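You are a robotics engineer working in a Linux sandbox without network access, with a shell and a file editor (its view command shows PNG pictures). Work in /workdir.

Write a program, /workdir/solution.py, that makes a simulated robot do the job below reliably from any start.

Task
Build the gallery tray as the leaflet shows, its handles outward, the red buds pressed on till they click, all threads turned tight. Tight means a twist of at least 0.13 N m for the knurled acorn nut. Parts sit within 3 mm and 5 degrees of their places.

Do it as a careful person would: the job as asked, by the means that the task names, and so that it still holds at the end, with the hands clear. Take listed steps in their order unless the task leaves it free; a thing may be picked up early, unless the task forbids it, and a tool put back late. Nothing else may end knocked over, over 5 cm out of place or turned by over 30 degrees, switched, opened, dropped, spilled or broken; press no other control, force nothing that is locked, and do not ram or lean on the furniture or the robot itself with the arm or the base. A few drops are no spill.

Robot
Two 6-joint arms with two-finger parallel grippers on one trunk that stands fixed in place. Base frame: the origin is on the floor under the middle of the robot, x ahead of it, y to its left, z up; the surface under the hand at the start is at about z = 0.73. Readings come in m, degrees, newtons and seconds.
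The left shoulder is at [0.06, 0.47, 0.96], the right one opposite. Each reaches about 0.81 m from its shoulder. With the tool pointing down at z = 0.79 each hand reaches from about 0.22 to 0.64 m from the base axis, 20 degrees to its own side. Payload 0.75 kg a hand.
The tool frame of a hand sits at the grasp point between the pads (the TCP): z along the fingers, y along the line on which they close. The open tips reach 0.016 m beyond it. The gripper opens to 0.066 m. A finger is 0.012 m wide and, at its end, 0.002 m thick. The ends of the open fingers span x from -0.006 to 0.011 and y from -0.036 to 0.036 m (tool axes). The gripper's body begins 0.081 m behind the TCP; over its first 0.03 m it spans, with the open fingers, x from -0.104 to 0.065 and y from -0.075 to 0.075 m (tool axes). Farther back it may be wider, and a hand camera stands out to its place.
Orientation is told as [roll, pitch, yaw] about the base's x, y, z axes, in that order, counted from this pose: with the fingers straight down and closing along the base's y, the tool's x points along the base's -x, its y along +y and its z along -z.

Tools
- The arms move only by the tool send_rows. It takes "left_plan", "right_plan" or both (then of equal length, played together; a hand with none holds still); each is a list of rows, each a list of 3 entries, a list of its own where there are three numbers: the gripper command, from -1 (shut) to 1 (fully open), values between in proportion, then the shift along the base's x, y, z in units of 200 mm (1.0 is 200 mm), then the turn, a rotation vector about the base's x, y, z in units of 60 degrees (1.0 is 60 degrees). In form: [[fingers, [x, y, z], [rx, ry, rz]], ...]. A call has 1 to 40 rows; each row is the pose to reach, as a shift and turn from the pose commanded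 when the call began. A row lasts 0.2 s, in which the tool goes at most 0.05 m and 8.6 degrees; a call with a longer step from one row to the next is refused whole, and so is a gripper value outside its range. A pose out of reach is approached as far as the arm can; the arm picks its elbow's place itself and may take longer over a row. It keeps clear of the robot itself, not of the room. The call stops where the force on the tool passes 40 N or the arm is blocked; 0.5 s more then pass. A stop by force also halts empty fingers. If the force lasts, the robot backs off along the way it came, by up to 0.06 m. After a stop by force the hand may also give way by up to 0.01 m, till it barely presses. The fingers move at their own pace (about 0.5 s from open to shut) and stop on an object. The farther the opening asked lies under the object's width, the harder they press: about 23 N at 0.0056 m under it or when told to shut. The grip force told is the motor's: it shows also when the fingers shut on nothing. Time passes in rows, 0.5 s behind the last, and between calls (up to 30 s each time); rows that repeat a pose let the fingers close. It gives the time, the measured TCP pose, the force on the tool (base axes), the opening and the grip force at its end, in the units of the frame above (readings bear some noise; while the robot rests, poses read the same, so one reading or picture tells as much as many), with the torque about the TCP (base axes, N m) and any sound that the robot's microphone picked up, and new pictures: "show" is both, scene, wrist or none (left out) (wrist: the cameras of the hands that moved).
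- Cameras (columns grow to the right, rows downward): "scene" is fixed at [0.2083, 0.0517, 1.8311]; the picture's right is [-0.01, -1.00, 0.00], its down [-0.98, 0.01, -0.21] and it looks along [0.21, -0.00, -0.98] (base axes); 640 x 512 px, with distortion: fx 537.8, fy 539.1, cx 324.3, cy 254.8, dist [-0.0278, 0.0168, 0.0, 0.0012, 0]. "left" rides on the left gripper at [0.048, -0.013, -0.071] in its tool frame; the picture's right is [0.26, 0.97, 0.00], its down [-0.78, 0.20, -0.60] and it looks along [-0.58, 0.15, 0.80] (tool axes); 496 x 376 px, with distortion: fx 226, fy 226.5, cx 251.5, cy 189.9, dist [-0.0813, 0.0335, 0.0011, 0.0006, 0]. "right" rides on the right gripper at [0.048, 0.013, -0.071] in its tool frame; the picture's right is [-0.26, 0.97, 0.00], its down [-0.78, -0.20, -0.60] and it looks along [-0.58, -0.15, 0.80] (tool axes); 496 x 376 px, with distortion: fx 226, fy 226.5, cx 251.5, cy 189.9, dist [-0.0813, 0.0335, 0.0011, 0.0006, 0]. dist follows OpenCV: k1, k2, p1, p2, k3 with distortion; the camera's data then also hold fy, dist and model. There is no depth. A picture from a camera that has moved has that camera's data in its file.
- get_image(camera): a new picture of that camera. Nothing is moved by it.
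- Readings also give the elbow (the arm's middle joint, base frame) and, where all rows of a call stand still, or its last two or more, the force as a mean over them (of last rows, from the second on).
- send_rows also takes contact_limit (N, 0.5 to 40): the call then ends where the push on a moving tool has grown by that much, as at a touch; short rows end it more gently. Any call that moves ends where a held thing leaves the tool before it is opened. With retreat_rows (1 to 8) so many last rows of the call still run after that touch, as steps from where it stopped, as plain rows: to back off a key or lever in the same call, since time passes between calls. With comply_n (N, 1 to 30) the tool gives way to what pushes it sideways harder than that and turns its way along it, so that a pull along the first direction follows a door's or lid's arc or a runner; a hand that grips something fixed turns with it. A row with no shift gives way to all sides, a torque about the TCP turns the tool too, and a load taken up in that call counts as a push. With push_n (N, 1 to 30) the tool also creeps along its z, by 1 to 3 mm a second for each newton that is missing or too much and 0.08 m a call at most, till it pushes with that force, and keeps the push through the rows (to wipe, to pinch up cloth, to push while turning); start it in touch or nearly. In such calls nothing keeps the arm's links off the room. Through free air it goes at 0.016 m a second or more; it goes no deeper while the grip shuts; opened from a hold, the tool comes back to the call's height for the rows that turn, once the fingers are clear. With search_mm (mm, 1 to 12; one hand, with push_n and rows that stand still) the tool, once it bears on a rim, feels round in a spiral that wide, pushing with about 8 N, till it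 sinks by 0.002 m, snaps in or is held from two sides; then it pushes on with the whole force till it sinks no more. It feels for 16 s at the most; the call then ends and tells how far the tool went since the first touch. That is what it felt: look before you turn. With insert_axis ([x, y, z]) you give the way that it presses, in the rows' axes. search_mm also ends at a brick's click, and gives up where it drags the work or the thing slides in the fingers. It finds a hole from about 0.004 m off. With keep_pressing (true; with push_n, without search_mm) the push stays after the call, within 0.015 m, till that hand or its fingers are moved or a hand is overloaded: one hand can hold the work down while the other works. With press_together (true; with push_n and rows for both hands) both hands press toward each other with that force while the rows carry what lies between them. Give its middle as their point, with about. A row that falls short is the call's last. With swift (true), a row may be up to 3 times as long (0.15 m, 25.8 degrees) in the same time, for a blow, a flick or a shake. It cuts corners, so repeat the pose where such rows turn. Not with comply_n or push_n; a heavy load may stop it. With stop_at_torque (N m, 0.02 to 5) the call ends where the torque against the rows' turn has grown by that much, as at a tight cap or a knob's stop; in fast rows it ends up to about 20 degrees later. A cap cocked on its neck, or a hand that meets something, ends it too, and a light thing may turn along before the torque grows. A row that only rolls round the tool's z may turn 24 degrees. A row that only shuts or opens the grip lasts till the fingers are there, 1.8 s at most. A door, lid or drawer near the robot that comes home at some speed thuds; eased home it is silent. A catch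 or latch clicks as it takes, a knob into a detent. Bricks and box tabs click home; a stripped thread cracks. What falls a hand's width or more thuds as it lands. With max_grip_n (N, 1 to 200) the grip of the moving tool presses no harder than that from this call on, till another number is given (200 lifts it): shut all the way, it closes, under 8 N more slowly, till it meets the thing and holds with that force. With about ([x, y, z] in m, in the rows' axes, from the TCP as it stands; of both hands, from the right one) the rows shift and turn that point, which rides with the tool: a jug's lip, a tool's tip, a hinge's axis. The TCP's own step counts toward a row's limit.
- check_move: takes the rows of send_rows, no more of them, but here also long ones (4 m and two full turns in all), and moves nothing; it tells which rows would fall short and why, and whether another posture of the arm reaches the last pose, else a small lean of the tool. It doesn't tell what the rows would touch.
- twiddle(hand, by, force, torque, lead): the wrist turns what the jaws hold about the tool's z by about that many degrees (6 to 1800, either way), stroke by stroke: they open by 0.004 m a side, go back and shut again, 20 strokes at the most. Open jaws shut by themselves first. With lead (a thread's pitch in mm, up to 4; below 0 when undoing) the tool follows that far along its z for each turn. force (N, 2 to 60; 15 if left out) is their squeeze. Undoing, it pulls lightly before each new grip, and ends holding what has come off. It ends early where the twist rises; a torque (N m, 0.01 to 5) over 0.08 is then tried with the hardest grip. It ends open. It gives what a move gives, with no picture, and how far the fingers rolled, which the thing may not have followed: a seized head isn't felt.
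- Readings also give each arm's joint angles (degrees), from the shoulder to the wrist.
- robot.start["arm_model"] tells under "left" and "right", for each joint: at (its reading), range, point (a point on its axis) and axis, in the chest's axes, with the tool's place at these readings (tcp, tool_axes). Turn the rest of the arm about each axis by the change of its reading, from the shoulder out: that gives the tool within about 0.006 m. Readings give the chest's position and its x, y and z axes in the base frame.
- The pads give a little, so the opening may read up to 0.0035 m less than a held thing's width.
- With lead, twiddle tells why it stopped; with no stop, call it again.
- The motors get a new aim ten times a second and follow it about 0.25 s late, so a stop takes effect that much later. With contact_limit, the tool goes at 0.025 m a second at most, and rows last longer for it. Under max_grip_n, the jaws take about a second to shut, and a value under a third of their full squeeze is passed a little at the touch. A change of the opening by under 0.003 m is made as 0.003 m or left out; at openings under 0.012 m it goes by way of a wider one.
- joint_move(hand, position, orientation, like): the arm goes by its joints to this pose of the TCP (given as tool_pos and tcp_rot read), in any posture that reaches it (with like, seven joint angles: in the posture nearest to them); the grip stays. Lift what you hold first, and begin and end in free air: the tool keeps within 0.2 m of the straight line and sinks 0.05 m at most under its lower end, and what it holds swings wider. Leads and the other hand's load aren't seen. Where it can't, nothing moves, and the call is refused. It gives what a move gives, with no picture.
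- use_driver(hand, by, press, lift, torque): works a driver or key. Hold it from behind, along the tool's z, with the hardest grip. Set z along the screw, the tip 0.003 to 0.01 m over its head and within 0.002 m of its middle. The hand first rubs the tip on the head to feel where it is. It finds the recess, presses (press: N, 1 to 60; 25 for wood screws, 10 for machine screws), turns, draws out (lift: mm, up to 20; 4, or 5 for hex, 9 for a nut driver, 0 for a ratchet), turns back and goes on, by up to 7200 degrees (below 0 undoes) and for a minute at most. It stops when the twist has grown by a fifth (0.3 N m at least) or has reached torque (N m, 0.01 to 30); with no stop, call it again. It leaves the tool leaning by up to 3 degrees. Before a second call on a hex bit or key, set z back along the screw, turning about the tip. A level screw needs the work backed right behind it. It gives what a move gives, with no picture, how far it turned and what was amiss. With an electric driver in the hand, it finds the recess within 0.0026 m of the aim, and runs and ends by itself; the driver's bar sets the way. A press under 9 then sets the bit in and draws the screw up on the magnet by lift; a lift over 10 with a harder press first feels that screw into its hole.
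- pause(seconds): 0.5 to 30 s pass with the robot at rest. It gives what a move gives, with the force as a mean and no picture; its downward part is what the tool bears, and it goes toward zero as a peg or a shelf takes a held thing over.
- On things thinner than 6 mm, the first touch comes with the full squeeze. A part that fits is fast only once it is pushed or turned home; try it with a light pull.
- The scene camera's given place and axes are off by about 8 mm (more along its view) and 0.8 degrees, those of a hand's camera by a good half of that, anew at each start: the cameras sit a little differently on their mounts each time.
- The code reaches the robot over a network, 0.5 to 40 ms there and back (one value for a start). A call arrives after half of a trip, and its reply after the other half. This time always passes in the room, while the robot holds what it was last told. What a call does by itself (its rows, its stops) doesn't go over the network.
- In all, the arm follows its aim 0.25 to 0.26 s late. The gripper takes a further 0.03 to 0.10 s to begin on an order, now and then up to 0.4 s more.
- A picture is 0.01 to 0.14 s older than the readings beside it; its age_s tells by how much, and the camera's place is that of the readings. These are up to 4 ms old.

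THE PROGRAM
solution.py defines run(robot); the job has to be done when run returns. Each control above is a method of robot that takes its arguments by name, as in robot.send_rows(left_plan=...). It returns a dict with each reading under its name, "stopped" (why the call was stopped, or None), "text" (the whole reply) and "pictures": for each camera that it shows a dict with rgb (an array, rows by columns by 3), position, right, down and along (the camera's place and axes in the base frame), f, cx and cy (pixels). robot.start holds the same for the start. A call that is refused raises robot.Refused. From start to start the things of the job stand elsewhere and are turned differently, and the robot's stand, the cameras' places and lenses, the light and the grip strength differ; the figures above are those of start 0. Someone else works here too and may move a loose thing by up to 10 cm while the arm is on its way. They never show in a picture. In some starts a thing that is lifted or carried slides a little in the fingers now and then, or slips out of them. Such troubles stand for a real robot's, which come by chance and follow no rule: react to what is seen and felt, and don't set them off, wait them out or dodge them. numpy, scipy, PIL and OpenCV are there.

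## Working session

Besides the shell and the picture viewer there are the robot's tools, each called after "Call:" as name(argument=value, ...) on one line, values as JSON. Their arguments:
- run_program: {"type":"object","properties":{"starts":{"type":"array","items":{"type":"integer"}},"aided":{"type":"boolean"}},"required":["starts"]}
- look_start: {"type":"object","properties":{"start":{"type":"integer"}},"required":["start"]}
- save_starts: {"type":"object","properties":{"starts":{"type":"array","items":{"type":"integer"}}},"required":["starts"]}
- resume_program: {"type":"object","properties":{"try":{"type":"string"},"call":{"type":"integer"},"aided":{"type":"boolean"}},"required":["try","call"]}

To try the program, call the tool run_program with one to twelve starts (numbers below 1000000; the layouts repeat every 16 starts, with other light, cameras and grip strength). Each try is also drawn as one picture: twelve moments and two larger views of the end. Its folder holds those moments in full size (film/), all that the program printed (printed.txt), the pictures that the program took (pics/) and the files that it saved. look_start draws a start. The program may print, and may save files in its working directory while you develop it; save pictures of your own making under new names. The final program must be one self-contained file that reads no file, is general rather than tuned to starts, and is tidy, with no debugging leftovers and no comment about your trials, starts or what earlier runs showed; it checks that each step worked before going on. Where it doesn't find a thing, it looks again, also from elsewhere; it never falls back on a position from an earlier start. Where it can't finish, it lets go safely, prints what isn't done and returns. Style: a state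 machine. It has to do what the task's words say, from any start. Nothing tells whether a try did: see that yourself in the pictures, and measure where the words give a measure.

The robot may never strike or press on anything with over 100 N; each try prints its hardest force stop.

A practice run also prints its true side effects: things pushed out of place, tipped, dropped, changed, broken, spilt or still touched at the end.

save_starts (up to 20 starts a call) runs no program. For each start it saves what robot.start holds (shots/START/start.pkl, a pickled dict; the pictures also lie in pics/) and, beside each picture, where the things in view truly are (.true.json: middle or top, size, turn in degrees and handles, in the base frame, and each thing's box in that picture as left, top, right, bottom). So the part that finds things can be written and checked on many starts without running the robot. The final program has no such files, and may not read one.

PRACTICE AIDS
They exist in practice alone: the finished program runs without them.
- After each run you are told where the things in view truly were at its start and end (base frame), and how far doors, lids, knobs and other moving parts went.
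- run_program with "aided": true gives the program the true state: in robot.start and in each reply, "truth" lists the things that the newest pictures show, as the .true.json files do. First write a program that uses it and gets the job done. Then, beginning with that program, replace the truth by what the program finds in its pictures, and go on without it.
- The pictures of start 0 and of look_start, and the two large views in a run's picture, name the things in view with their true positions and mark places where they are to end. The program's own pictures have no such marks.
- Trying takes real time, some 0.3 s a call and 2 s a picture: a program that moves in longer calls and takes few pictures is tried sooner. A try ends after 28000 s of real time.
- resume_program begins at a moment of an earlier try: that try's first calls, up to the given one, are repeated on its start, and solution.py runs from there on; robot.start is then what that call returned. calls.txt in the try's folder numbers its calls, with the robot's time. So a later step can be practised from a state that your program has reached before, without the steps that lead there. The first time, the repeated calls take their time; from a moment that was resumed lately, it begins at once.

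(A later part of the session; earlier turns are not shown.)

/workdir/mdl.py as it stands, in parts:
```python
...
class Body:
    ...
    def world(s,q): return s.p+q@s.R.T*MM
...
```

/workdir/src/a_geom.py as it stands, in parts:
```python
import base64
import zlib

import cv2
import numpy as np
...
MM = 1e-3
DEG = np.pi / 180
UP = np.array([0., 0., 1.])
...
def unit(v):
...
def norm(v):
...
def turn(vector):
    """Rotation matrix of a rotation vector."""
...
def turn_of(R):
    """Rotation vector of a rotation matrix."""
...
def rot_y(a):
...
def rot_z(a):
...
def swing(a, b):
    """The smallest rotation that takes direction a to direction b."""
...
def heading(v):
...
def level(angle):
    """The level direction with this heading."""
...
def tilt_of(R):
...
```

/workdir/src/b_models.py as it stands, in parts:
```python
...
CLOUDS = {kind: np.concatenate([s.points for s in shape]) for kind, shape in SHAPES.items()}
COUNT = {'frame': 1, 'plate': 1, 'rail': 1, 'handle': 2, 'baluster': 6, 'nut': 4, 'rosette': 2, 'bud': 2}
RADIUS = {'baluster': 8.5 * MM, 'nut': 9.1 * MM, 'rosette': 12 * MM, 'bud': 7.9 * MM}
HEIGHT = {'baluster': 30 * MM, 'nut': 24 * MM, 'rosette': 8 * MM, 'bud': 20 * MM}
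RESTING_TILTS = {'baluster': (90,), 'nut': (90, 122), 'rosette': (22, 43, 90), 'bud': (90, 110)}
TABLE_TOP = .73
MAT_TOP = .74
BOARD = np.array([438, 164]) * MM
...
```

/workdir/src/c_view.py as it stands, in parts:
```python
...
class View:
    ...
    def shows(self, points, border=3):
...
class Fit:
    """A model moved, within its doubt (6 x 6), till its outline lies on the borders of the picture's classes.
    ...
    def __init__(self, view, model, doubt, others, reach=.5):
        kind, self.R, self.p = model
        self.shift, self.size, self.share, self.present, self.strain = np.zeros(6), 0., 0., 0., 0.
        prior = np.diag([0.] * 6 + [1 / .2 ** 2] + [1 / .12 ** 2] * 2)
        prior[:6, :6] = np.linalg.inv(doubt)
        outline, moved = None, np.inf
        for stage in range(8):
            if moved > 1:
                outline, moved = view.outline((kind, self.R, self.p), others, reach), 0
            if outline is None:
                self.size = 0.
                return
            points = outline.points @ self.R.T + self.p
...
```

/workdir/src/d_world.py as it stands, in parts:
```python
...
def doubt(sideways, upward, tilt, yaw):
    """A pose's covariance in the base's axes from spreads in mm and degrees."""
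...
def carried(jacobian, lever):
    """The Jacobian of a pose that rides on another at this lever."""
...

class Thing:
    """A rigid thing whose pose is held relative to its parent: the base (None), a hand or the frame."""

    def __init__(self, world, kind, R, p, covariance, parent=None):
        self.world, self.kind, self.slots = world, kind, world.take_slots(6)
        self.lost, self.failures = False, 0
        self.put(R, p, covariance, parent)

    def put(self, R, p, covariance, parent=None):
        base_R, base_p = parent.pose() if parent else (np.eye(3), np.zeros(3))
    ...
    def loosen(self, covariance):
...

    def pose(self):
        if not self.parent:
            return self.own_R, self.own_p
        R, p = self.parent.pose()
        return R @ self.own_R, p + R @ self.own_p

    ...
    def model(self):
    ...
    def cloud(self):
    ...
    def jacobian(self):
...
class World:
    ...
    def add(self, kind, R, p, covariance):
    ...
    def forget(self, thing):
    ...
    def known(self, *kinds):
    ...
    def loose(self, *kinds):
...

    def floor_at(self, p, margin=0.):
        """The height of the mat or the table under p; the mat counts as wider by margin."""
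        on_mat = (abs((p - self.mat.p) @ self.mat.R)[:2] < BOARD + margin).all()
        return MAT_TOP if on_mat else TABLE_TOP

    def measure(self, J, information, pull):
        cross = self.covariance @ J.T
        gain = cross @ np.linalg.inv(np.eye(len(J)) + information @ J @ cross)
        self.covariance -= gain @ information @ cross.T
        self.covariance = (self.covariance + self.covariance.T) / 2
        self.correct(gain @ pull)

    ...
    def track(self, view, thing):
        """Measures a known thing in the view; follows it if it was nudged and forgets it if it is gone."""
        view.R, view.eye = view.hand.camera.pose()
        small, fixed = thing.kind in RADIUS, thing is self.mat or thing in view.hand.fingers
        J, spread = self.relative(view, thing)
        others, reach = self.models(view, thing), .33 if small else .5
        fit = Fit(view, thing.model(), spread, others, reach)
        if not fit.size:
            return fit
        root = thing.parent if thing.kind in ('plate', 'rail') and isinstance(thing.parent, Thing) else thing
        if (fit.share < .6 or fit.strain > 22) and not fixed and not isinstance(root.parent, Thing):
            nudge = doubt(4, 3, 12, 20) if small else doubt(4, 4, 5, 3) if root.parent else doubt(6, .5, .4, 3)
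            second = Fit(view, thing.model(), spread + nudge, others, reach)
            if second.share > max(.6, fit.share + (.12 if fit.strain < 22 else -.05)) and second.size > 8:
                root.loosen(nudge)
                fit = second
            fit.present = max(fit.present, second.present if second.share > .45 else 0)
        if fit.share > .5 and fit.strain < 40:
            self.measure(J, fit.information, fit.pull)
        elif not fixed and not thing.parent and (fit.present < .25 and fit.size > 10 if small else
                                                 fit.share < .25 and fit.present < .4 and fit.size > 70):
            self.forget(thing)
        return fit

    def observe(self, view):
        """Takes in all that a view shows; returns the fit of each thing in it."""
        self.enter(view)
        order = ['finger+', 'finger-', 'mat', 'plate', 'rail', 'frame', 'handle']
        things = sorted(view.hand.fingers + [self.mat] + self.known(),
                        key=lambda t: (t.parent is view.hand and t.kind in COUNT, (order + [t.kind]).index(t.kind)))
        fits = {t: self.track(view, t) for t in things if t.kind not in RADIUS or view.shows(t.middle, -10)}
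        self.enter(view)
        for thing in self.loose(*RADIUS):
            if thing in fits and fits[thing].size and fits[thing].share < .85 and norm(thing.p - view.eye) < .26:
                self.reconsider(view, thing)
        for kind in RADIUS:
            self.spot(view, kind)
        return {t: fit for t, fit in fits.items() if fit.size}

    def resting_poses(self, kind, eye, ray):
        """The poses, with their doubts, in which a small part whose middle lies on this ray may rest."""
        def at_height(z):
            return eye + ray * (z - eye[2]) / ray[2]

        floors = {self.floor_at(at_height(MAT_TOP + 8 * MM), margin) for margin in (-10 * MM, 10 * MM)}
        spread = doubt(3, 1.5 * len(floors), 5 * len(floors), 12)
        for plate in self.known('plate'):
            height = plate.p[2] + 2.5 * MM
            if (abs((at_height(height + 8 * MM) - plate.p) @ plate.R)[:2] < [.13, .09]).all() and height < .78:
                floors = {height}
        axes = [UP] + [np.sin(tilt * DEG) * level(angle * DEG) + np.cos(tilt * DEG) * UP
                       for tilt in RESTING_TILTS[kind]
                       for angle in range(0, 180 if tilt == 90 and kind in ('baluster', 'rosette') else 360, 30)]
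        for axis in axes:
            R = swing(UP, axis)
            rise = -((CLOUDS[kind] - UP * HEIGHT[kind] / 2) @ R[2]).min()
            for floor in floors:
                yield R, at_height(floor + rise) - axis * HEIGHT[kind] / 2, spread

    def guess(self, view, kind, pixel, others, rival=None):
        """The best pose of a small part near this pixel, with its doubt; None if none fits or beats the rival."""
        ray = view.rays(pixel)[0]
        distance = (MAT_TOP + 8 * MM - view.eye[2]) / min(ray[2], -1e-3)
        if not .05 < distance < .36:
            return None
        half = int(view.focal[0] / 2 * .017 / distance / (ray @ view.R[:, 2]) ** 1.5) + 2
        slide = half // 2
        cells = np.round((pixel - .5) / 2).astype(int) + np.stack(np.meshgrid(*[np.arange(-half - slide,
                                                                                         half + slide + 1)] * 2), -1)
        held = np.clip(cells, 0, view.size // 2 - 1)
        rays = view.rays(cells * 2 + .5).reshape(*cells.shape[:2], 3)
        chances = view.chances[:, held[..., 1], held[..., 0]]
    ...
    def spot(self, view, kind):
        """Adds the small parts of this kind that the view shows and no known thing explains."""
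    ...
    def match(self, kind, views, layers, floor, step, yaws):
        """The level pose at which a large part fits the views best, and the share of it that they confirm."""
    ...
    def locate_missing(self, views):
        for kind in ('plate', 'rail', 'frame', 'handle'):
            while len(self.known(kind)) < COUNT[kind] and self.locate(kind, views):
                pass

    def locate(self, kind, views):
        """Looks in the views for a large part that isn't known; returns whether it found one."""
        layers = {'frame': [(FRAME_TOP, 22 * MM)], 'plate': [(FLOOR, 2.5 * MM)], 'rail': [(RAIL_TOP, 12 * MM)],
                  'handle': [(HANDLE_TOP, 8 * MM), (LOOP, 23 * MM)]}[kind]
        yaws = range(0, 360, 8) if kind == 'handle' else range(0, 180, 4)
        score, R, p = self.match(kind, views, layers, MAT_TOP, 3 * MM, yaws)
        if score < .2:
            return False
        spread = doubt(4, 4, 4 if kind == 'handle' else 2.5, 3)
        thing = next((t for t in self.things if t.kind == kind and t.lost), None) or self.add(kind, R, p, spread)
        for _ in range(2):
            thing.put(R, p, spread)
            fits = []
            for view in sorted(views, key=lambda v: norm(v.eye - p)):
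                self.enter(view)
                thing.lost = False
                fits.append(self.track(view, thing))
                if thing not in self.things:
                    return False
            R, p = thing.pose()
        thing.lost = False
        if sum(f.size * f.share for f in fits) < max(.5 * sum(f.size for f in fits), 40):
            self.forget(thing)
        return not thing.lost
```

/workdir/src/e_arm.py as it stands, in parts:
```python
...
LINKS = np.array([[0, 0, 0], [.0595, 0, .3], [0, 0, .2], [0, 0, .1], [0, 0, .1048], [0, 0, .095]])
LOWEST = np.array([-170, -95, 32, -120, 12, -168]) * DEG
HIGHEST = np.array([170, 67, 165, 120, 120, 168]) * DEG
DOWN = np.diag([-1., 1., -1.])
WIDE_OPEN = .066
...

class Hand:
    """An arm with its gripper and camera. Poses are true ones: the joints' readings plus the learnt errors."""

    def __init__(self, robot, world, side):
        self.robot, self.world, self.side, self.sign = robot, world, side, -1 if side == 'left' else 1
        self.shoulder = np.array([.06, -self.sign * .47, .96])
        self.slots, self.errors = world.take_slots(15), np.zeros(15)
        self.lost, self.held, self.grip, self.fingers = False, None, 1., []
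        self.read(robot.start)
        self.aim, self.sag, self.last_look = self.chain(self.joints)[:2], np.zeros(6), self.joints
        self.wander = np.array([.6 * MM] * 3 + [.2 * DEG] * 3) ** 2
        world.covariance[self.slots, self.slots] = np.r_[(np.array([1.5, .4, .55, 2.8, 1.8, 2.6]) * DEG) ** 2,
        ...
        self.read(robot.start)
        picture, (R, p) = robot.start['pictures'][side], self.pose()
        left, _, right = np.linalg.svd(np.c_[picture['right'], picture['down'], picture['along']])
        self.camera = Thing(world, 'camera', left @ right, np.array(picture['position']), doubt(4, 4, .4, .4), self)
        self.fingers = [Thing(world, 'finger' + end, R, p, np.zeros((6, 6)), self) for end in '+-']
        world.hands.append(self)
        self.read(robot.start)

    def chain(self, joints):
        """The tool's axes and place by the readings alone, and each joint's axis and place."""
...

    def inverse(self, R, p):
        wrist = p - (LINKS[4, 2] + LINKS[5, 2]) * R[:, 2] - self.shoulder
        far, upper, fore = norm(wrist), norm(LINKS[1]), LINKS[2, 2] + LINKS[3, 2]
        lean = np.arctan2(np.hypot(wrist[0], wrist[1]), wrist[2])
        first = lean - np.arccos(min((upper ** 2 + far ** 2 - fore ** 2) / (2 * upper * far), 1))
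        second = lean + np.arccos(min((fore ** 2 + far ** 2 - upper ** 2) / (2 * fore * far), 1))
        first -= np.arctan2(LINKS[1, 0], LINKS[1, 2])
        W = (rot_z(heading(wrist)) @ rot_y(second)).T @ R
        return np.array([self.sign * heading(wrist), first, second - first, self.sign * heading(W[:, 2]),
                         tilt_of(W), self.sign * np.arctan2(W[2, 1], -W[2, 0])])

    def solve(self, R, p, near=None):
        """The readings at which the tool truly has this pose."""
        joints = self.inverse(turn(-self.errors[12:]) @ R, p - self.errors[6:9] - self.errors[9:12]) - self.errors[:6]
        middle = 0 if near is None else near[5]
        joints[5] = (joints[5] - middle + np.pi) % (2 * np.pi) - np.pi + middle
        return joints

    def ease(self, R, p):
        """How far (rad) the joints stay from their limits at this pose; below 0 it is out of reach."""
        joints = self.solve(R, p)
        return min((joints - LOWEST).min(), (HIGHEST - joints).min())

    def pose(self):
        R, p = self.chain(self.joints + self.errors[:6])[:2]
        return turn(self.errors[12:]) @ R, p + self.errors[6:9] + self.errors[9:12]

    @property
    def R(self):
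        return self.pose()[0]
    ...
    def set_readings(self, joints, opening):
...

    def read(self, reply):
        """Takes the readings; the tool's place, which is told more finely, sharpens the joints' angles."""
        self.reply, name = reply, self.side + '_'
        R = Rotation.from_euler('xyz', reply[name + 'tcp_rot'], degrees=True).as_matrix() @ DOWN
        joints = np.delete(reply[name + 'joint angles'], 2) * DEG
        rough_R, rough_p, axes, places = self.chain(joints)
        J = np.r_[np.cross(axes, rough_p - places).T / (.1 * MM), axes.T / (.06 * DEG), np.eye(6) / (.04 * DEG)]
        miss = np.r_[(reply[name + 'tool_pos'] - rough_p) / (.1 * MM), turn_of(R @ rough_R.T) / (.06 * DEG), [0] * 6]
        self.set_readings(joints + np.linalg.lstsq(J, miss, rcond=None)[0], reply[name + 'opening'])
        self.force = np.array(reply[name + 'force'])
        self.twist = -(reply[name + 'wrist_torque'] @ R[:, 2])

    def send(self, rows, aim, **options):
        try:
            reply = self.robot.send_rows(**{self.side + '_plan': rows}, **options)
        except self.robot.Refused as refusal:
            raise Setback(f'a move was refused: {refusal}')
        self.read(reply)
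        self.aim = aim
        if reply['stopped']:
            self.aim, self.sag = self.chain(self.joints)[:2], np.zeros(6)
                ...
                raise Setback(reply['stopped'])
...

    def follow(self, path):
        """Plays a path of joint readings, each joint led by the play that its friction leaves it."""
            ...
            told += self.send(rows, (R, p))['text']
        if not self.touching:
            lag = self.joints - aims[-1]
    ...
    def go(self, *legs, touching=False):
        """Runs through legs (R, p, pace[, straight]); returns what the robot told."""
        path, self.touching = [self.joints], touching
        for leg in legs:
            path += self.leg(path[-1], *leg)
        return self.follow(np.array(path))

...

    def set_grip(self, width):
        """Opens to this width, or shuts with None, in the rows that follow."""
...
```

View /workdir/v/a.png

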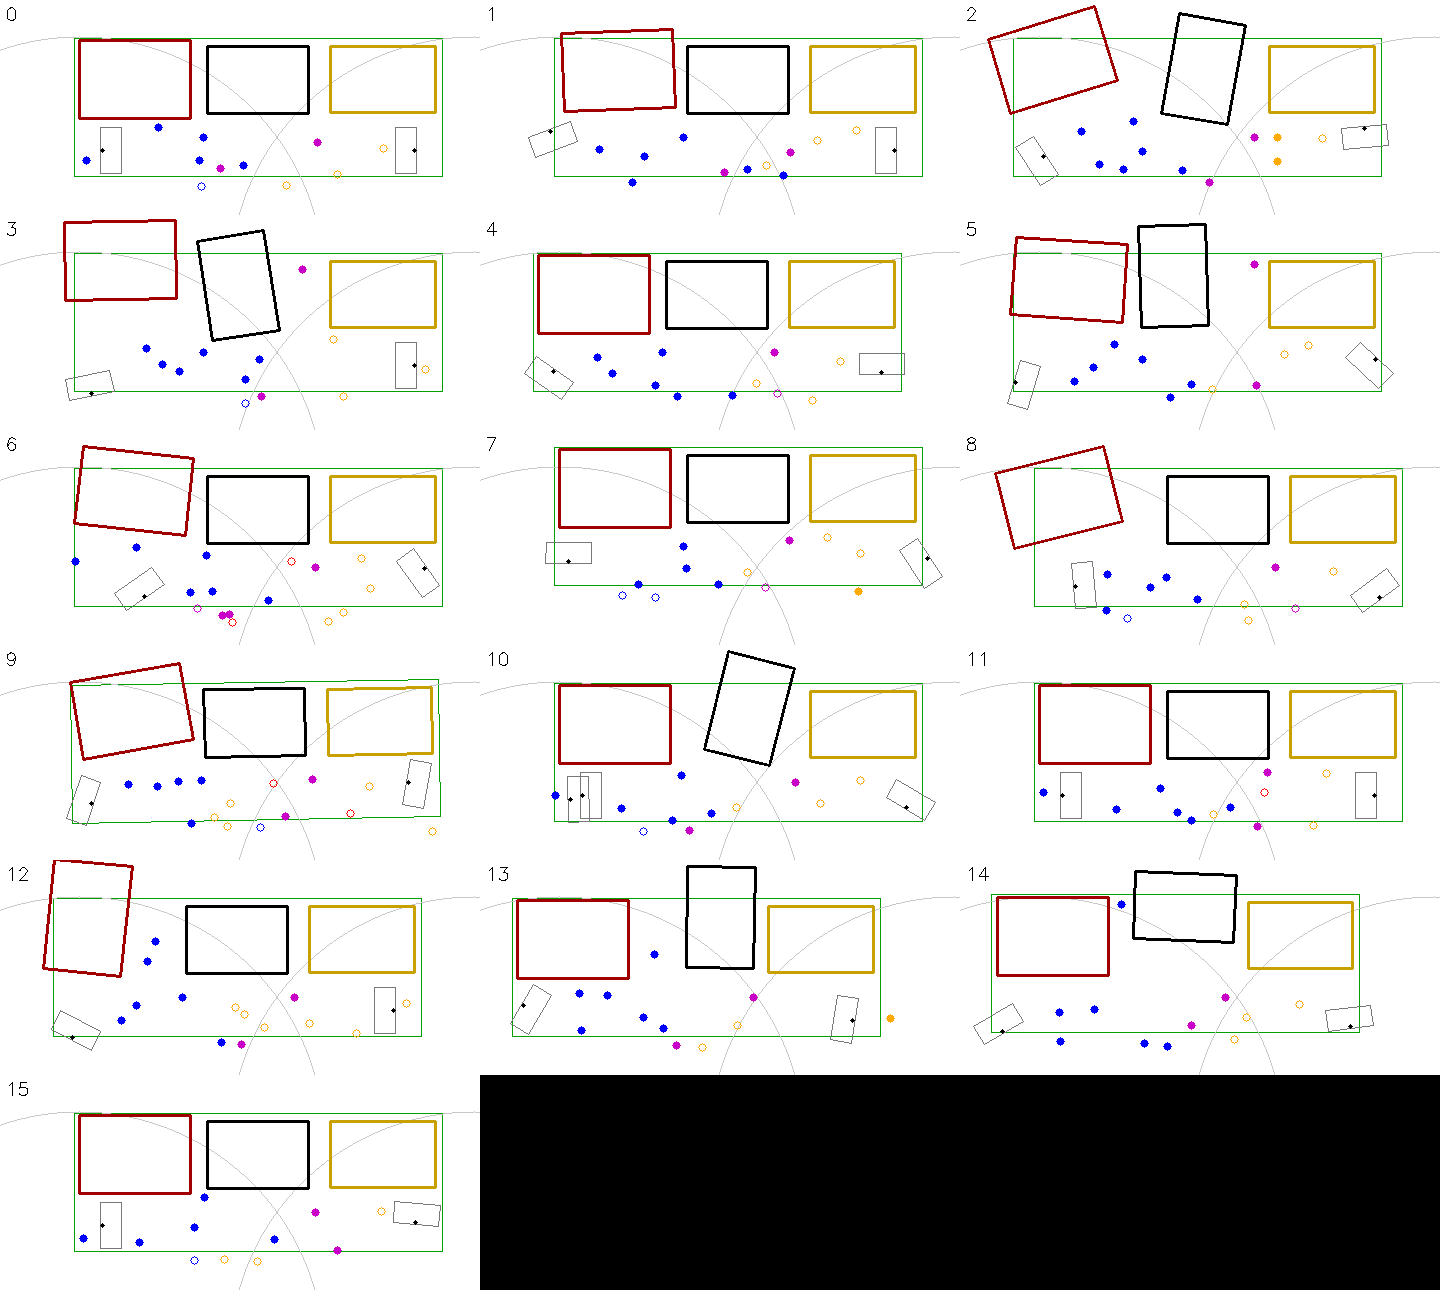

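```bash
cd /workdir && python - <<'E'
import pickle,glob,numpy as np,json
names=set()
for s in range(16):
    st=pickle.load(open(f'shots/{s}/start.pkl','rb'));T=list(st.get('truth',[]))
    for f in glob.glob(f'shots/{s}/pics/*.true.json'):
        j=json.load(open(f));T+=j if isinstance(j,list) else j.get('things',[])
    names|={t['name'] for t in T}
print(names, st.keys())
for r in sorted(glob.glob('runs/00[45]*')):
    L=pickle.load(open(r+'/log.pkl','rb'));S={}
    for e in L:
        if e[0]=='pic':
            for t in e[3]['truth']:
                if not any(k in t['name'] for k in('balu','nut','rose','bud','handle','rail','plate','frame')): S[t['name']]=(t['centre'],t['size'],t['yaw'])
    print(r[-2:],S)
E
ls start0/pics
```

```text
{'knurled acorn nut', 'scroll handle', 'chased oblong plate', 'rosette', 'baluster', 'gallery rail', 'cast foot frame'} dict_keys(['stopped', 'text', 't', 'left_tool_pos', 'left_tcp_rot', 'left_force', 'left_wrist_torque', 'left_opening', 'left_finger_force', 'left_joint angles', 'left_elbow', 'right_tool_pos', 'right_tcp_rot', 'right_force', 'right_wrist_torque', 'right_opening', 'right_finger_force', 'right_joint angles', 'right_elbow', 'chest position', 'chest axes', 'pictures', 'arm_model'])
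16 {}
17 {}
18 {}
19 {}
20 {}
21 {}
22 {}
23 {}
24 {}
25 {'gallery board': ([0.48, 0.052, 0.738], [0.88, 0.33, 0.017], -89.0), 'leaflet': ([0.827, -0.085, 0.863], [0.42, 0.193, 0.265], -77.0)}
26 {}
27 {}
28 {}
29 {}
30 {}
31 {}
000_left.json
000_left.png
000_right.json
000_right.png
000_scene.json
000_scene.png
```

View /workdir/start0/pics/000_scene.png

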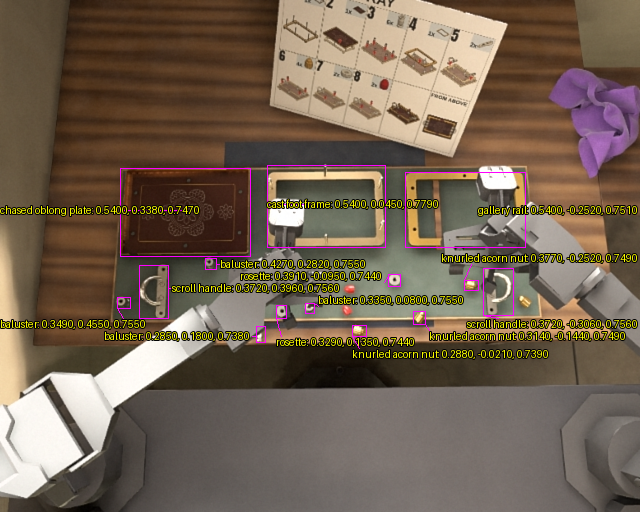

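```bash
cd /workdir && python - <<'E'
s=open('src/a_geom.py').read()
s=s.replace("import base64\nimport zlib\n","import base64\nimport zlib\nfrom collections import Counter, namedtuple\n")
open('src/a_geom.py','w').write(s)

s=open('src/e_arm.py').read()
a=s.index("    def inverse(");b=s.index("    def pose(self)")
s=s[:a]+'''    def inverse(self, R, p):
        """The joints' angles for one pose or a stack of them."""
        x, y, z = np.moveaxis(p - (LINKS[4, 2] + LINKS[5, 2]) * R[..., 2] - self.shoulder, -1, 0)
        far, upper, fore = np.sqrt(x * x + y * y + z * z), norm(LINKS[1]), LINKS[2, 2] + LINKS[3, 2]
        swivel, lean = np.arctan2(y, x), np.arctan2(np.hypot(x, y), z)
        first = lean - np.arccos(np.minimum((upper ** 2 + far ** 2 - fore ** 2) / (2 * upper * far), 1))
        second = lean + np.arccos(np.minimum((fore ** 2 + far ** 2 - upper ** 2) / (2 * fore * far), 1))
        first = first - np.arctan2(LINKS[1, 0], LINKS[1, 2])
        along = np.stack([np.sin(second) * np.cos(swivel), np.sin(second) * np.sin(swivel), np.cos(second)], -1)
        across = np.stack([-np.sin(swivel), np.cos(swivel), 0 * swivel], -1)
        W = np.stack([np.cross(across, along), across, along], -2) @ R
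        return np.stack([self.sign * swivel, first, second - first, self.sign * np.arctan2(W[..., 1, 2], W[..., 0, 2]),
                         np.arccos(np.clip(W[..., 2, 2], -1, 1)), self.sign * np.arctan2(W[..., 2, 1], -W[..., 2, 0])], -1)

    def solve(self, R, p, near=None):
        """The readings at which the tool truly has this pose."""
        joints = self.inverse(turn(-self.errors[12:]) @ R, p - self.errors[6:9] - self.errors[9:12]) - self.errors[:6]
        middle = 0 if near is None else near[5]
        joints[..., 5] = (joints[..., 5] - middle + np.pi) % (2 * np.pi) - np.pi + middle
        return joints

    def effort(self, R, p, start=None):
        """The cost of poses: for joints near their limits and for the way from start; infinite out of reach."""
        joints = self.solve(R, p)
        ease = np.minimum(joints - LOWEST, HIGHEST - joints).min(-1)
        way = 0 if start is None else .12 * abs(joints - start).max(-1)
        return np.where(ease > 0, .5 * np.maximum(1 - ease / (14 * DEG), 0) + way, np.inf)

'''+s[b:]
a=s.index("    def read(self");b=s.index("    def send(")
s=s[:a]+'''    def read(self, reply):
        name = self.side + '_'
        R = Rotation.from_euler('xyz', reply[name + 'tcp_rot'], degrees=True).as_matrix() @ DOWN
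        self.set_readings(np.delete(reply[name + 'joint angles'], 2) * DEG, reply[name + 'opening'])
        self.sharpen(R, np.array(reply[name + 'tool_pos']))
        self.twist = -(reply[name + 'wrist_torque'] @ R[:, 2])

    def read_camera(self, picture):
        R, p = camera_pose(picture)
        R = R @ self.mount[0].T
        self.sharpen(R, p - R @ self.mount[1])

    def sharpen(self, R, p):
        """Refines the joints' angles by the tool's pose, which is told more finely."""
        rough_R, rough_p, axes, places = self.chain(self.joints)
        J = np.r_[np.cross(axes, rough_p - places).T / (.1 * MM), axes.T / (.06 * DEG), np.eye(6) / (.08 * DEG)]
        miss = np.r_[(p - rough_p) / (.1 * MM), turn_of(R @ rough_R.T) / (.06 * DEG), [0] * 6]
        self.joints = self.joints + np.linalg.lstsq(J, miss, rcond=None)[0]

'''+s[b:]
s=s.replace("""        picture, (R, p) = robot.start['pictures'][side], self.pose()
        left, _, right = np.linalg.svd(np.c_[picture['right'], picture['down'], picture['along']])
        self.camera = Thing(world, 'camera', left @ right, np.array(picture['position']), doubt(4, 4, .4, .4), self)
        self.fingers = [Thing(world, 'finger' + end, R, p, np.zeros((6, 6)), self) for end in '+-']
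""","""        self.camera = Thing(world, 'camera', *camera_pose(robot.start['pictures'][side]), doubt(4, 4, .4, .4), self)
        self.mount = self.camera.own_R, self.camera.own_p
        self.fingers = [Thing(world, 'finger' + end, *self.pose(), np.zeros((6, 6)), self) for end in '+-']
""")
s=s.replace('''class Hand:
''','''def camera_pose(picture):
    left, _, right = np.linalg.svd(np.c_[picture['right'], picture['down'], picture['along']])
    return left @ right, np.array(picture['position'])


class Hand:
''')
s=s.replace("    def follow(self, path):","    def follow(self, path, touching):").replace("if not self.touching:","if not touching:")
s=s.replace("path, self.touching = [self.joints], touching","path = [self.joints]").replace("return self.follow(np.array(path))","return self.follow(np.array(path), touching)")
s=s.replace('''    def set_grip(self''','''    def relax(self):
        """Takes back the push on whatever the tool is touching."""
        self.follow(np.array([self.joints] * 2), True)

    def wiggle(self, R, p, radius, yaw=0.):
        """Feels round a pose in a growing spiral, turning to and fro by up to yaw."""
        path = [self.joints]
        for row in range(1, 25):
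            part, angle = min(row / 18, 1), row * 2 * np.pi / 9
            path.append(self.solve(rot_z(yaw * part * np.sin(.6 * angle)) @ R, p + radius * part * level(angle), path[0]))
        self.follow(np.array(path + [self.solve(R, p, path[0])] * 2), True)

    def set_grip(self''')
open('src/e_arm.py','w').write(s)

s=open('src/d_world.py').read()
s=s.replace('''class Thing:
''','''def doubt_about(axes, lever, shifts, turns):
    """The covariance of a pose that may shift (mm) along these axes and turn (degrees) about a point at -lever."""
    J = carried(np.kron(np.eye(2), axes), lever) * np.r_[np.array(shifts) * MM, np.array(turns) * DEG]
    return J @ J.T


class Thing:
''')
a=s.index("    def floor_at(");b=s.index("    def measure(")
s=s[:a]+'''    def inside_mat(self, p):
        """How far points lie within the mat's edges."""
        return (BOARD - abs((p - self.mat.p) @ self.mat.R)[..., :2]).min(-1)

    def floor_at(self, p, margin=0.):
        """The height of the plate, the mat or the table under points; plate and mat count as wider by margin."""
        floor = np.where(self.inside_mat(p) > -margin, MAT_TOP, TABLE_TOP)
        for plate in self.known('plate'):
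            if plate.parent not in self.hands:
                own = (p - plate.p) @ plate.R
                height = plate.p[2] + own[..., :2] @ plate.R[2, :2] + 2.2 * MM
                floor = np.where((abs(own[..., :2]) < np.array([.132, .092]) + margin).all(-1), height, floor)
        return floor

    def rest(self, thing):
        """If the thing stands with all its foot on the mat or on the table, it is level and at that height."""
        R, p = thing.pose()
        inside = self.inside_mat(FEET[thing.kind] @ R.T + p)
        floor = MAT_TOP if inside.min() > 0 else TABLE_TOP if inside.max() < -2 * MM else np.inf
        if abs(p[2] - floor) < 3 * MM and tilt_of(R) < (12 if thing.kind in RADIUS else 3) * DEG:
            information = np.diag([(.3 * MM) ** -2] + [((.6 if thing.kind in RADIUS else .1) * DEG) ** -2] * 2)
            self.measure(thing.jacobian()[2:5], information, information @ [floor - p[2], *np.cross(R[:, 2], UP)[:2]])

'''+s[b:]
a=s.index("        root = thing.parent if");b=s.index("    def observe(")
s=s[:a]+'''        root = thing.parent if thing.kind in ('plate', 'rail') and isinstance(thing.parent, Thing) else thing
        if (fit.share < .6 or fit.strain > 22) and not fixed and not isinstance(root.parent, Thing):
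            nudge = doubt(4, 3, 12, 20) if small else doubt(4, 4, 5, 3) if root.parent else doubt(6, .5, .4, 3)
            second = Fit(view, thing.model(), spread + nudge, others, reach)
            if second.share > max(.6, fit.share + (.12 if fit.strain < 22 else -.05)) and second.size > 8:
                root.loosen(nudge)
                fit = second
            fit.present = max(fit.present, second.present if second.share > .45 else 0)
        fit.taken = fit.share > .5 and fit.strain < 40
        if fit.taken:
            self.measure(J, fit.information, fit.pull)
        elif not fixed and not root.parent and (fit.present < .25 and fit.size > 10 if small else
                                                fit.share < .25 and fit.present < .4 and fit.size > 70):
            self.forget(root)
        return fit

'''+s[b:]
s=s.replace("""        fits = {t: self.track(view, t) for t in things if t.kind not in RADIUS or view.shows(t.middle, -10)}
""","""        fits = {t: self.track(view, t) for t in things
                if (t.kind not in RADIUS or view.shows(t.middle, -10)) and not (t.lost or t.parent and t.parent.lost)}
""")
s=s.replace("""            self.spot(view, kind)
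        return""","""            self.spot(view, kind)
        for thing in self.loose(*FEET):
            self.rest(thing)
        return""")
s=s.replace("""        floors = {self.floor_at(at_height(MAT_TOP + 8 * MM), margin) for margin in (-10 * MM, 10 * MM)}
        spread = doubt(3, 1.5 * len(floors), 5 * len(floors), 12)
        for plate in self.known('plate'):
            height = plate.p[2] + 2.5 * MM
            if (abs((at_height(height + 8 * MM) - plate.p) @ plate.R)[:2] < [.13, .09]).all() and height < .78:
                floors = {height}
""","""        floors = {round(float(self.floor_at(at_height(MAT_TOP + z * MM), margin * MM)), 3)
                  for z, margin in ((8, -10), (8, 10), (32, -5))}
        spread = doubt(3, 1.5 * len(floors), 5 * len(floors), 12)
""")
s=s.replace("if not .05 < distance < .36:","if not .05 < distance < .36 or self.inside_mat(view.eye + ray * distance) < -.14:")
s=s.replace("""        score, R, p = self.match(kind, views, layers, MAT_TOP, 3 * MM, yaws)
""","""        old = next((t for t in self.things if t.kind == kind and t.lost), None)
        load = [t for t in self.things if t.kind == 'plate' and old and t.parent is old]
        if load:
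            score, R, p = self.match('plate', views, [(FLOOR, 24 * MM)], MAT_TOP, 3 * MM, yaws)
            R = R if R[:, 0] @ old.R[:, 0] > 0 else rot_z(np.pi) @ R
        else:
            score, R, p = self.match(kind, views, layers, MAT_TOP, 3 * MM, yaws)
""")
s=s.replace("thing = next((t for t in self.things if t.kind == kind and t.lost), None) or self.add(kind, R, p, spread)","thing = old or self.add(kind, R, p, spread)")
s=s.replace("fits.append(self.track(view, thing))","fits += [self.track(view, t) for t in load + [thing]]")
s=s.replace("""        for kind in ('plate', 'rail', 'frame', 'handle'):
            while len(self.known(kind)) < COUNT[kind] and self.locate(kind, views):
                pass
""","""        for kind in ('plate', 'rail', 'frame', 'handle'):
            while sum(t.kind == kind and not t.lost for t in self.things) < COUNT[kind] and self.locate(kind, views):
                pass
""")
open('src/d_world.py','w').write(s)

s=open('src/c_view.py').read()
s=s.replace("""self.strain = np.zeros(6), 0., 0., 0., 0.
""","""self.strain = np.zeros(6), 0., 0., 0., 0.
        self.taken = False
""")
open('src/c_view.py','w').write(s)

s=open('src/b_models.py').read()
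s=s.replace("TABLE_TOP = .73\n","""FEET = {kind: np.array([(x * a, y * b, 0) for a in (1, -1) for b in (1, -1)]) * MM for kind, x, y in (
    ('frame', 111, 71), ('plate', 25, 25), ('handle', 9, 12), ('baluster', 4, 4), ('nut', 4, 4), ('rosette', 4, 4),
    ('bud', 4, 4))}
TABLE_TOP = .73
""")
open('src/b_models.py','w').write(s)
E
cat > src/f_plan.py <<'E'


# ---------------------------------------------------------------- planning

Grip = namedtuple('Grip', 'cost R p pad closing width hold')
TIP = np.array([4.2, 0, 16.2]) * MM
# Large parts: where they are pinched (mm), along which own axis, how wide they are there and the fingers open (mm).
PINCHES = {
    'frame': [((0, 72 * s, 45), 1, 5.2, 22) for s in (1, -1)],
    'plate': [((0, 91.5 * s, 2.6), 1, 2.1, 14) for s in (1, -1)] + [((131.5 * s, 0, 3.5), 0, 2.1, 16) for s in (1, -1)],
    'rail': [((0, 71.8 * s, 1), 1, 14.6, 26) for s in (1, -1)] + [((114.6 * s, 0, 1), 0, 20.4, 32) for s in (1, -1)],
    'handle': [((0, 0, 1.5), 0, 19.2, 25.5)] + [((0, 42 * s, 1.5), 0, 19.2, 28) for s in (1, -1)],
}
DROOP = {'frame': 4 * DEG, 'plate': 16 * DEG, 'rail': 1 * DEG}
# Small parts: the height on their axis (mm) that meets this point of the pads (tool axes, mm), to move or to mount them.
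MOVING_HOLD = {'baluster': (15, (4.5, 0, 11)), 'nut': (9, (4.5, 0, 11)), 'rosette': (4, (4.2, 0, 13)),
               'bud': (8, (4.5, 0, 11))}
MOUNTING_HOLD = {'baluster': (20, (3, 0, 11)), 'nut': (7, (.5, 0, 11)), 'rosette': (4, (4, 0, 13.3)),
                 'bud': (7, (3, 0, 11))}
RIGHTS_ITSELF = {'baluster': 18, 'nut': 28, 'rosette': 28, 'bud': 24}
MAP_CORNER, MAP_STEP, MAP_SHAPE = np.array([0, -.9]), 3 * MM, (340, 620)


def gripper_gap(points, opening):
    """How far points (tool axes) stay from the fingers and from the gripper's body and camera."""
    if not len(points):
        return 1.
    x, y, z = points.T / MM
    back, out = 16.2 - z, abs(y) - opening / 2 / MM
    fingers = np.max([-back, back - 100, .94 * (-.7 - .364 * back - x), .98 * (x - 9.1 - .19 * back), -out,
                      .92 * (out - 2.05 - .433 * back)], 0)
    body = np.max([z + 81, -104 - x, x - 65, abs(y) - 75], 0)
    camera = np.max([z + 60, abs(x - 50) - 22, abs(y) - 36], 0)
    return min(fingers.min(), body.min() - 4, camera.min() - 4) * MM


def gripper_corners(opening):
    """Eight corners of the fingers, then those of the body and the camera, in the tool's axes."""
    half = opening / 2 / MM
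    return np.array([(x, side * y, z) for x, y, z in (
        (-.7, half + 1, 16.2), (9.1, half + 1, 16.2), (-4, half + 6, 7), (11, half + 6, 7), (68, 75, -77),
        (-107, 75, -77), (75, 36, -56)) for side in (1, -1)]) * MM


def pointing(closing, pitch, down=-UP):
    """The tool's axes with the fingers closing along a direction and pitched about it."""
    z = turn(closing * pitch) @ down
    return np.c_[np.cross(closing, z), closing, z]


def upright(thing):
    return tilt_of(thing.R) < 9 * DEG or thing.kind in ('baluster', 'rosette') and tilt_of(thing.R) > 171 * DEG


def sagging(thing, grip):
    """The turn about the grip by which a large part sinks when it is lifted."""
    return turn(unit(np.cross(UP, thing.p - grip.pad)) * DROOP.get(thing.kind, 0))


def hull_of(points):
    return cv2.convexHull(((points[:, :2] - MAP_CORNER) / MAP_STEP).round().astype('i4')[:, ::-1].copy())


def gap_map(outlines):
    """A function that tells how far points stay, seen from above, from the hulls of these sets of points."""
    free = np.ones(MAP_SHAPE, 'u1')
    for points in outlines:
        cv2.fillConvexPoly(free, hull_of(points), 0)
    gaps = cv2.distanceTransform(free, cv2.DIST_L2, 5) * MAP_STEP

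    def gap_at(points):
        cells = np.clip(((points[..., :2] - MAP_CORNER) / MAP_STEP).round().astype(int), 0, np.array(MAP_SHAPE) - 1)
        return gaps[cells[..., 0], cells[..., 1]]

    return gap_at


def footprint(kind, step=.02):
    """Points all over a large part's plan."""
    low, high = CLOUDS[kind].min(0), CLOUDS[kind].max(0)
    xs, ys = (np.linspace(low[k], high[k], int((high[k] - low[k]) / step) + 2) for k in (0, 1))
    return np.array([(x, y, 0) for x in xs for y in ys])


class Planner:
    """Chooses grips, places and viewpoints that are in reach and clear of everything known."""

    def __init__(self, world, builder):
        self.world, self.builder = world, builder
        self.kept_free = {}

    def mat_axes(self):
        """The mat's axes with x to the robot's right and y away from it."""
        R = rot_z(heading(self.world.mat.R[:, 0]))
        return R if R[0, 1] > 0 else rot_z(np.pi) @ R

    def mat_grid(self, half_length, half_width, step):
        xs, ys = (np.linspace(-half, half, int(2 * half / step) + 1) for half in (half_length, half_width))
        return np.array([(x, y, 0) for x in xs for y in ys]) @ self.mat_axes().T + [*self.world.mat.p[:2], MAT_TOP]

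    def span(self, p):
        """The level distance of points from the building arm's shoulder."""
        return np.linalg.norm((p - self.builder.shoulder)[..., :2], axis=-1)

    def obstacles(self, without=None):
        return np.concatenate([t.cloud() for t in self.world.known() if t is not without] + [np.zeros((0, 3))])

    def crowding(self, R, p, width, obstacles, wanted=6 * MM):
        """The cost of a tool pose for what it comes close to; infinite where it collides."""
        corners = gripper_corners(width) @ R.T + p
        above = corners[:, 2] - self.world.floor_at(corners, 1.5 * MM)
        gap = gripper_gap((obstacles[(abs(obstacles - p) < .17).all(1)] - p) @ R, width)
        if above[8:].min() < 0 or above[:8].min() < -2 * MM or gap < -3 * MM:
            return np.inf
        behind = (corners - self.world.mat.p) @ self.mat_axes()[:, 1] - BOARD[1] - .03 - .4 * (corners[:, 2] - TABLE_TOP)
        return (.6 * max(wanted - gap, 0) / (6 * MM) + 2 * (gap < wanted - 5 * MM) + 50 * max(behind.max(), 0)
                + .3 * max(1 - above[8:].min() / .015, 0))

    def off_the_floor(self, grip):
        """The grip, raised a little if the fingertips need that."""
        corners = gripper_corners(grip.width)[:8] @ grip.R.T + grip.p
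        lift = np.clip((self.world.floor_at(corners, 1.5 * MM) + .7 * MM - corners[:, 2]).max(), 0, 3 * MM)
        return grip._replace(cost=grip.cost + 100 * lift, p=grip.p + lift * UP)

    def small_grips(self, thing, mounting):
        height, pad = (MOUNTING_HOLD if mounting else MOVING_HOLD)[thing.kind]
        hold, axis = 2 * RADIUS[thing.kind], UP if upright(thing) else thing.R[:, 2]
        at = thing.middle + axis * (height * MM - HEIGHT[thing.kind] / 2)
        if upright(thing):
            closings = [level(angle * DEG) for angle in range(0, 360, 15)]
            pitches = (0,) if mounting else (0, 14, -14, 26, -26, 36, -36, 45, -45)
        else:
            closings = [] if mounting else [side * unit(np.cross(UP, axis)) for side in (1, -1)]
            pitches = range(-48, 49, 6)
        for closing in closings:
            for pitch in pitches:
                R = pointing(closing, pitch * DEG)
                for spare, cost in ((13 * MM, 0), (7 * MM, .4)):
                    yield Grip(cost + (pitch / 80) ** 2, R, at - R @ pad * MM, at, closing, hold + spare, hold)

    def large_grips(self, thing, pinches, leans=(0,)):
        R, p = thing.pose()
        pad = np.array([3, 0, -4]) * MM if thing.kind == 'frame' else TIP
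        for place, axis, hold, width in pinches:
            at = p + R @ place * MM
            for side in (1, -1):
                for pitch in (0, 8, -8, 16, -16, 24, -24, 32, -32)[:5 if thing.kind == 'plate' else 9]:
                    for lean in leans:
                        tool = turn(unit(np.cross(UP, at - p)) * lean * DEG) @ pointing(side * R[:, axis], pitch * DEG,
                                                                                        -R[:, 2])
                        cost = (pitch / (12 if thing.kind == 'plate' else 28)) ** 2 + lean / 40
                        cost += .7 * (thing.kind == 'handle' and place[1] != 0)
                        lift = UP * 4.9 * MM * abs(np.sin(pitch * DEG))
                        yield Grip(cost, tool, at + lift - tool @ pad, at, side * R[:, axis], width * MM, hold * MM)

    def grips(self, thing, mounting):
        if thing.kind in RADIUS:
            return self.small_grips(thing, mounting)
        return self.large_grips(thing, PINCHES[thing.kind][:2 if thing.kind == 'plate' or thing.kind == 'rail'
                                                           and mounting else None])

    def best_pick(self, thing, hands, grips, goals):
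        """The cheapest (cost, hand, grip) that can take the thing and bring it to one of the goals, or None."""
        obstacles, grips = self.obstacles(thing), list(grips)
        if not grips:
            return None
        Rs, ps = np.array([g.R for g in grips]), np.array([g.p for g in grips])
        options = [(cost + grip.cost, hand, grip) for hand in hands for cost, grip in zip(
            hand.effort(Rs, ps, hand.joints) + hand.effort(Rs, ps + .1 * UP) / 2, grips) if cost < np.inf]
        best = (np.inf,)
        for cost, hand, grip in sorted(options, key=lambda option: option[0]):
            if cost + goals.least >= best[0]:
                break
            grip = self.off_the_floor(grip._replace(cost=cost))
            cost = grip.cost + self.crowding(grip.R, grip.p, grip.width, obstacles)
            if cost + goals.least < best[0]:
                sag = sagging(thing, grip)
                own_R, own_p = grip.R.T @ sag @ thing.R, (grip.pad + sag @ (thing.p - grip.pad) - grip.p) @ grip.R
                cost += self.best_goal(hand, own_R, own_p, grip.hold, goals, hand.solve(grip.R, grip.p), obstacles)[0]
                best = (cost, hand, grip) if cost < best[0] else best
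        return best if best[0] < np.inf else None

    def best_goal(self, hand, own_R, own_p, hold, goals, start, obstacles):
        """The cheapest of the goals for a thing held like this: cost, the tool's pose and the goal's index."""
        Rs, ps, costs = goals.tool_poses(own_R, own_p)
        lowest = (Rs[:, 2] @ gripper_corners(hold)[8:].T).min(1) + ps[:, 2]
        costs, best = np.where(lowest > MAT_TOP, costs, np.inf), (np.inf, None, None, None)
        open_ = np.flatnonzero(costs < np.inf)
        costs[open_] += hand.effort(Rs[open_], ps[open_], start) + hand.effort(Rs[open_], ps[open_] + goals.rise * UP) / 2
        for index in np.argsort(costs)[:25]:
            if costs[index] < best[0]:
                cost = costs[index] + self.crowding(Rs[index], ps[index], hold + goals.spare, obstacles, goals.gap)
                best = (cost, Rs[index], ps[index], index) if cost < best[0] else best
        return best

    def free_places(self, thing, preference):
        """Goals for putting a thing down on the mat; preference(turn, middles) tells what each costs."""
        small = thing.kind in RADIUS
        kept = [] if thing.kind == 'frame' else list(self.kept_free.values())
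        gap_at = gap_map([t.cloud() for t in self.world.known() if t is not thing] + kept)
        middle = (CLOUDS[thing.kind].min(0) + CLOUDS[thing.kind].max(0)) / 2
        spots, Rs, ps, costs = self.mat_grid(*(BOARD - .02), .02), [], [], []
        for posture, posture_cost in self.postures(thing):
            for yaw in range(0, 360, 20 if small else 15):
                R = self.mat_axes() @ rot_z(yaw * DEG) @ posture
                origins = spots - (R @ middle) * [1, 1, 0] - UP * (CLOUDS[thing.kind] @ R[2]).min()
                if small:
                    gap, inside = gap_at(spots) - .014, self.world.inside_mat(spots) - .012
                else:
                    gap = gap_at(origins[:, None] + footprint(thing.kind) @ R.T).min(1)
                    feet = FEET['frame'] * .9 if thing.kind == 'rail' else FEET[thing.kind]
                    inside = self.world.inside_mat(origins[:, None] + feet @ R.T).min(1) - .006
                cost = posture_cost + preference(R, spots) + 25 * np.maximum(.03 - gap, 0) + 20 * np.maximum(
                    .015 - inside, 0) + .3 * np.linalg.norm(spots - thing.p, axis=1)
                good = np.flatnonzero((gap > .007) & (inside > 0))
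                good = good[np.argsort(cost[good])[:60 if small else 150]]
                Rs.append(np.broadcast_to(R, (len(good), 3, 3)))
                ps.append(origins[good])
                costs.append(cost[good])
        return Goals(*map(np.concatenate, (Rs, ps, costs)))

    def postures(self, thing):
        """The ways up in which a thing may be put down, with their costs."""
        if thing.kind not in RADIUS:
            return [(np.eye(3), 0.)]
        axis = thing.R[:, 2]
        ends = [axis, -axis] if thing.kind in ('baluster', 'rosette') else [axis]
        if upright(thing):
            return [(swing(axis * np.sign(axis[2]), UP) @ thing.R, 0.)]
        leans = [(tilt, tilt / 30) for tilt in np.linspace(0, RIGHTS_ITSELF[thing.kind], 4)]
        return [(swing(end, level(heading(end)) * np.sin(tilt * DEG) + UP * np.cos(tilt * DEG)) @ thing.R, cost)
                for end in ends for tilt, cost in leans + [(90, 2.5)] * (thing.kind != 'rosette' and end is axis)]

    def handy(self, kind):
        """The preference for places from which the building arm can go on with a part."""
        def preference(R, middles):
            if kind == 'rail':
                span = np.minimum(*(self.span(middles + side * .072 * R[:, 1]) for side in (1, -1)))
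            else:
                span = self.span(middles)
            cost = 8 * np.maximum(span - .5, 0) + 25 * np.maximum(span - .565, 0) + 5 * np.maximum(.33 - span, 0)
            if kind in RADIUS and abs(R[2, 2]) < .3:
                cost += abs(unit(middles - self.builder.shoulder) @ R[:, 2]) + 8 * np.maximum(span - .47, 0)
            return cost

        return preference

    def viewpoint(self, hand, target, distance, lowest, sight=-UP, keep_off=np.zeros((0, 3))):
        """A tool pose that shows the target clear of the fingers, as nearly along sight as may be; or None."""
        Rs = np.array([rot_z(yaw * DEG) @ rot_y(-pitch * DEG) @ DOWN for yaw in range(0, 360, 15)
                       for pitch in (-25, -12, 0, 12, 25, 38)])
        sights = Rs @ unit(np.array([-.25, .05 * -hand.sign, .96]))
        ps = target - sights * distance - Rs @ hand.camera.own_p
        ps[:, 2] = np.maximum(ps[:, 2], lowest - (Rs[:, 2] @ gripper_corners(WIDE_OPEN).T).min(1))
        costs = hand.effort(Rs, ps, hand.joints) + 1.2 * np.linalg.norm(sights - sight, axis=1)
        for index in np.argsort(costs)[:60]:
            R, p = Rs[index], ps[index]
            if costs[index] < np.inf and gripper_gap((keep_off - p) @ R, WIDE_OPEN) > .04 and self.crowding(
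                    R, p, WIDE_OPEN, keep_off[:0]) < .5:
                return R, p
        return None


class Goals:
    """Poses at which a carried thing may end, with their costs. rise is how far above them it must get too,
    spare how much wider the fingers open there, gap the room that they should have."""

    def __init__(self, Rs, ps, costs, rise=.1, spare=10 * MM, gap=6 * MM, of_tool=False):
        self.Rs, self.ps, self.costs = np.array(Rs), np.array(ps), np.array(costs, float)
        self.rise, self.spare, self.gap, self.of_tool = rise, spare, gap, of_tool
        self.least = self.costs.min(initial=np.inf)

    def tool_poses(self, own_R, own_p):
        Rs = self.Rs if self.of_tool else self.Rs @ own_R.T
        return Rs, self.ps - Rs @ own_p, self.costs
E
```

```text
(no output)
```

```bash
cd /workdir
wc -l src/* && python build.py && python o2.py runs/004_start19 runs/005_start20
```

```text
   66 src/a_geom.py
  159 src/b_models.py
  201 src/c_view.py
  379 src/d_world.py
  242 src/e_arm.py
  275 src/f_plan.py
 1322 total
376722 v/w1.pkl
004_start19  l [ 0.2  0.1 -0.1 -0.2 -0.   0.3] [-1.2  3.   0.2] [-0.3  0.1 -0.1]  r [-0.1  0.2 -0.7 -0.2 -0.2  0.1] [-4.3  0.2 -3. ] [-0.9 -0.4 -1.2]
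   {'nut': 3}
005_start20  l [ 0.2  0.3 -0.3 -0.3 -0.3  0.2] [-1.6  0.6  0.7] [-0.5  0.1 -0.3]  r [ 0.  -0.  -0.1 -0.4 -0.4 -0.1] [-2.6 -0.3 -1.9] [-0.9  0.5 -1.3]
   {}
```

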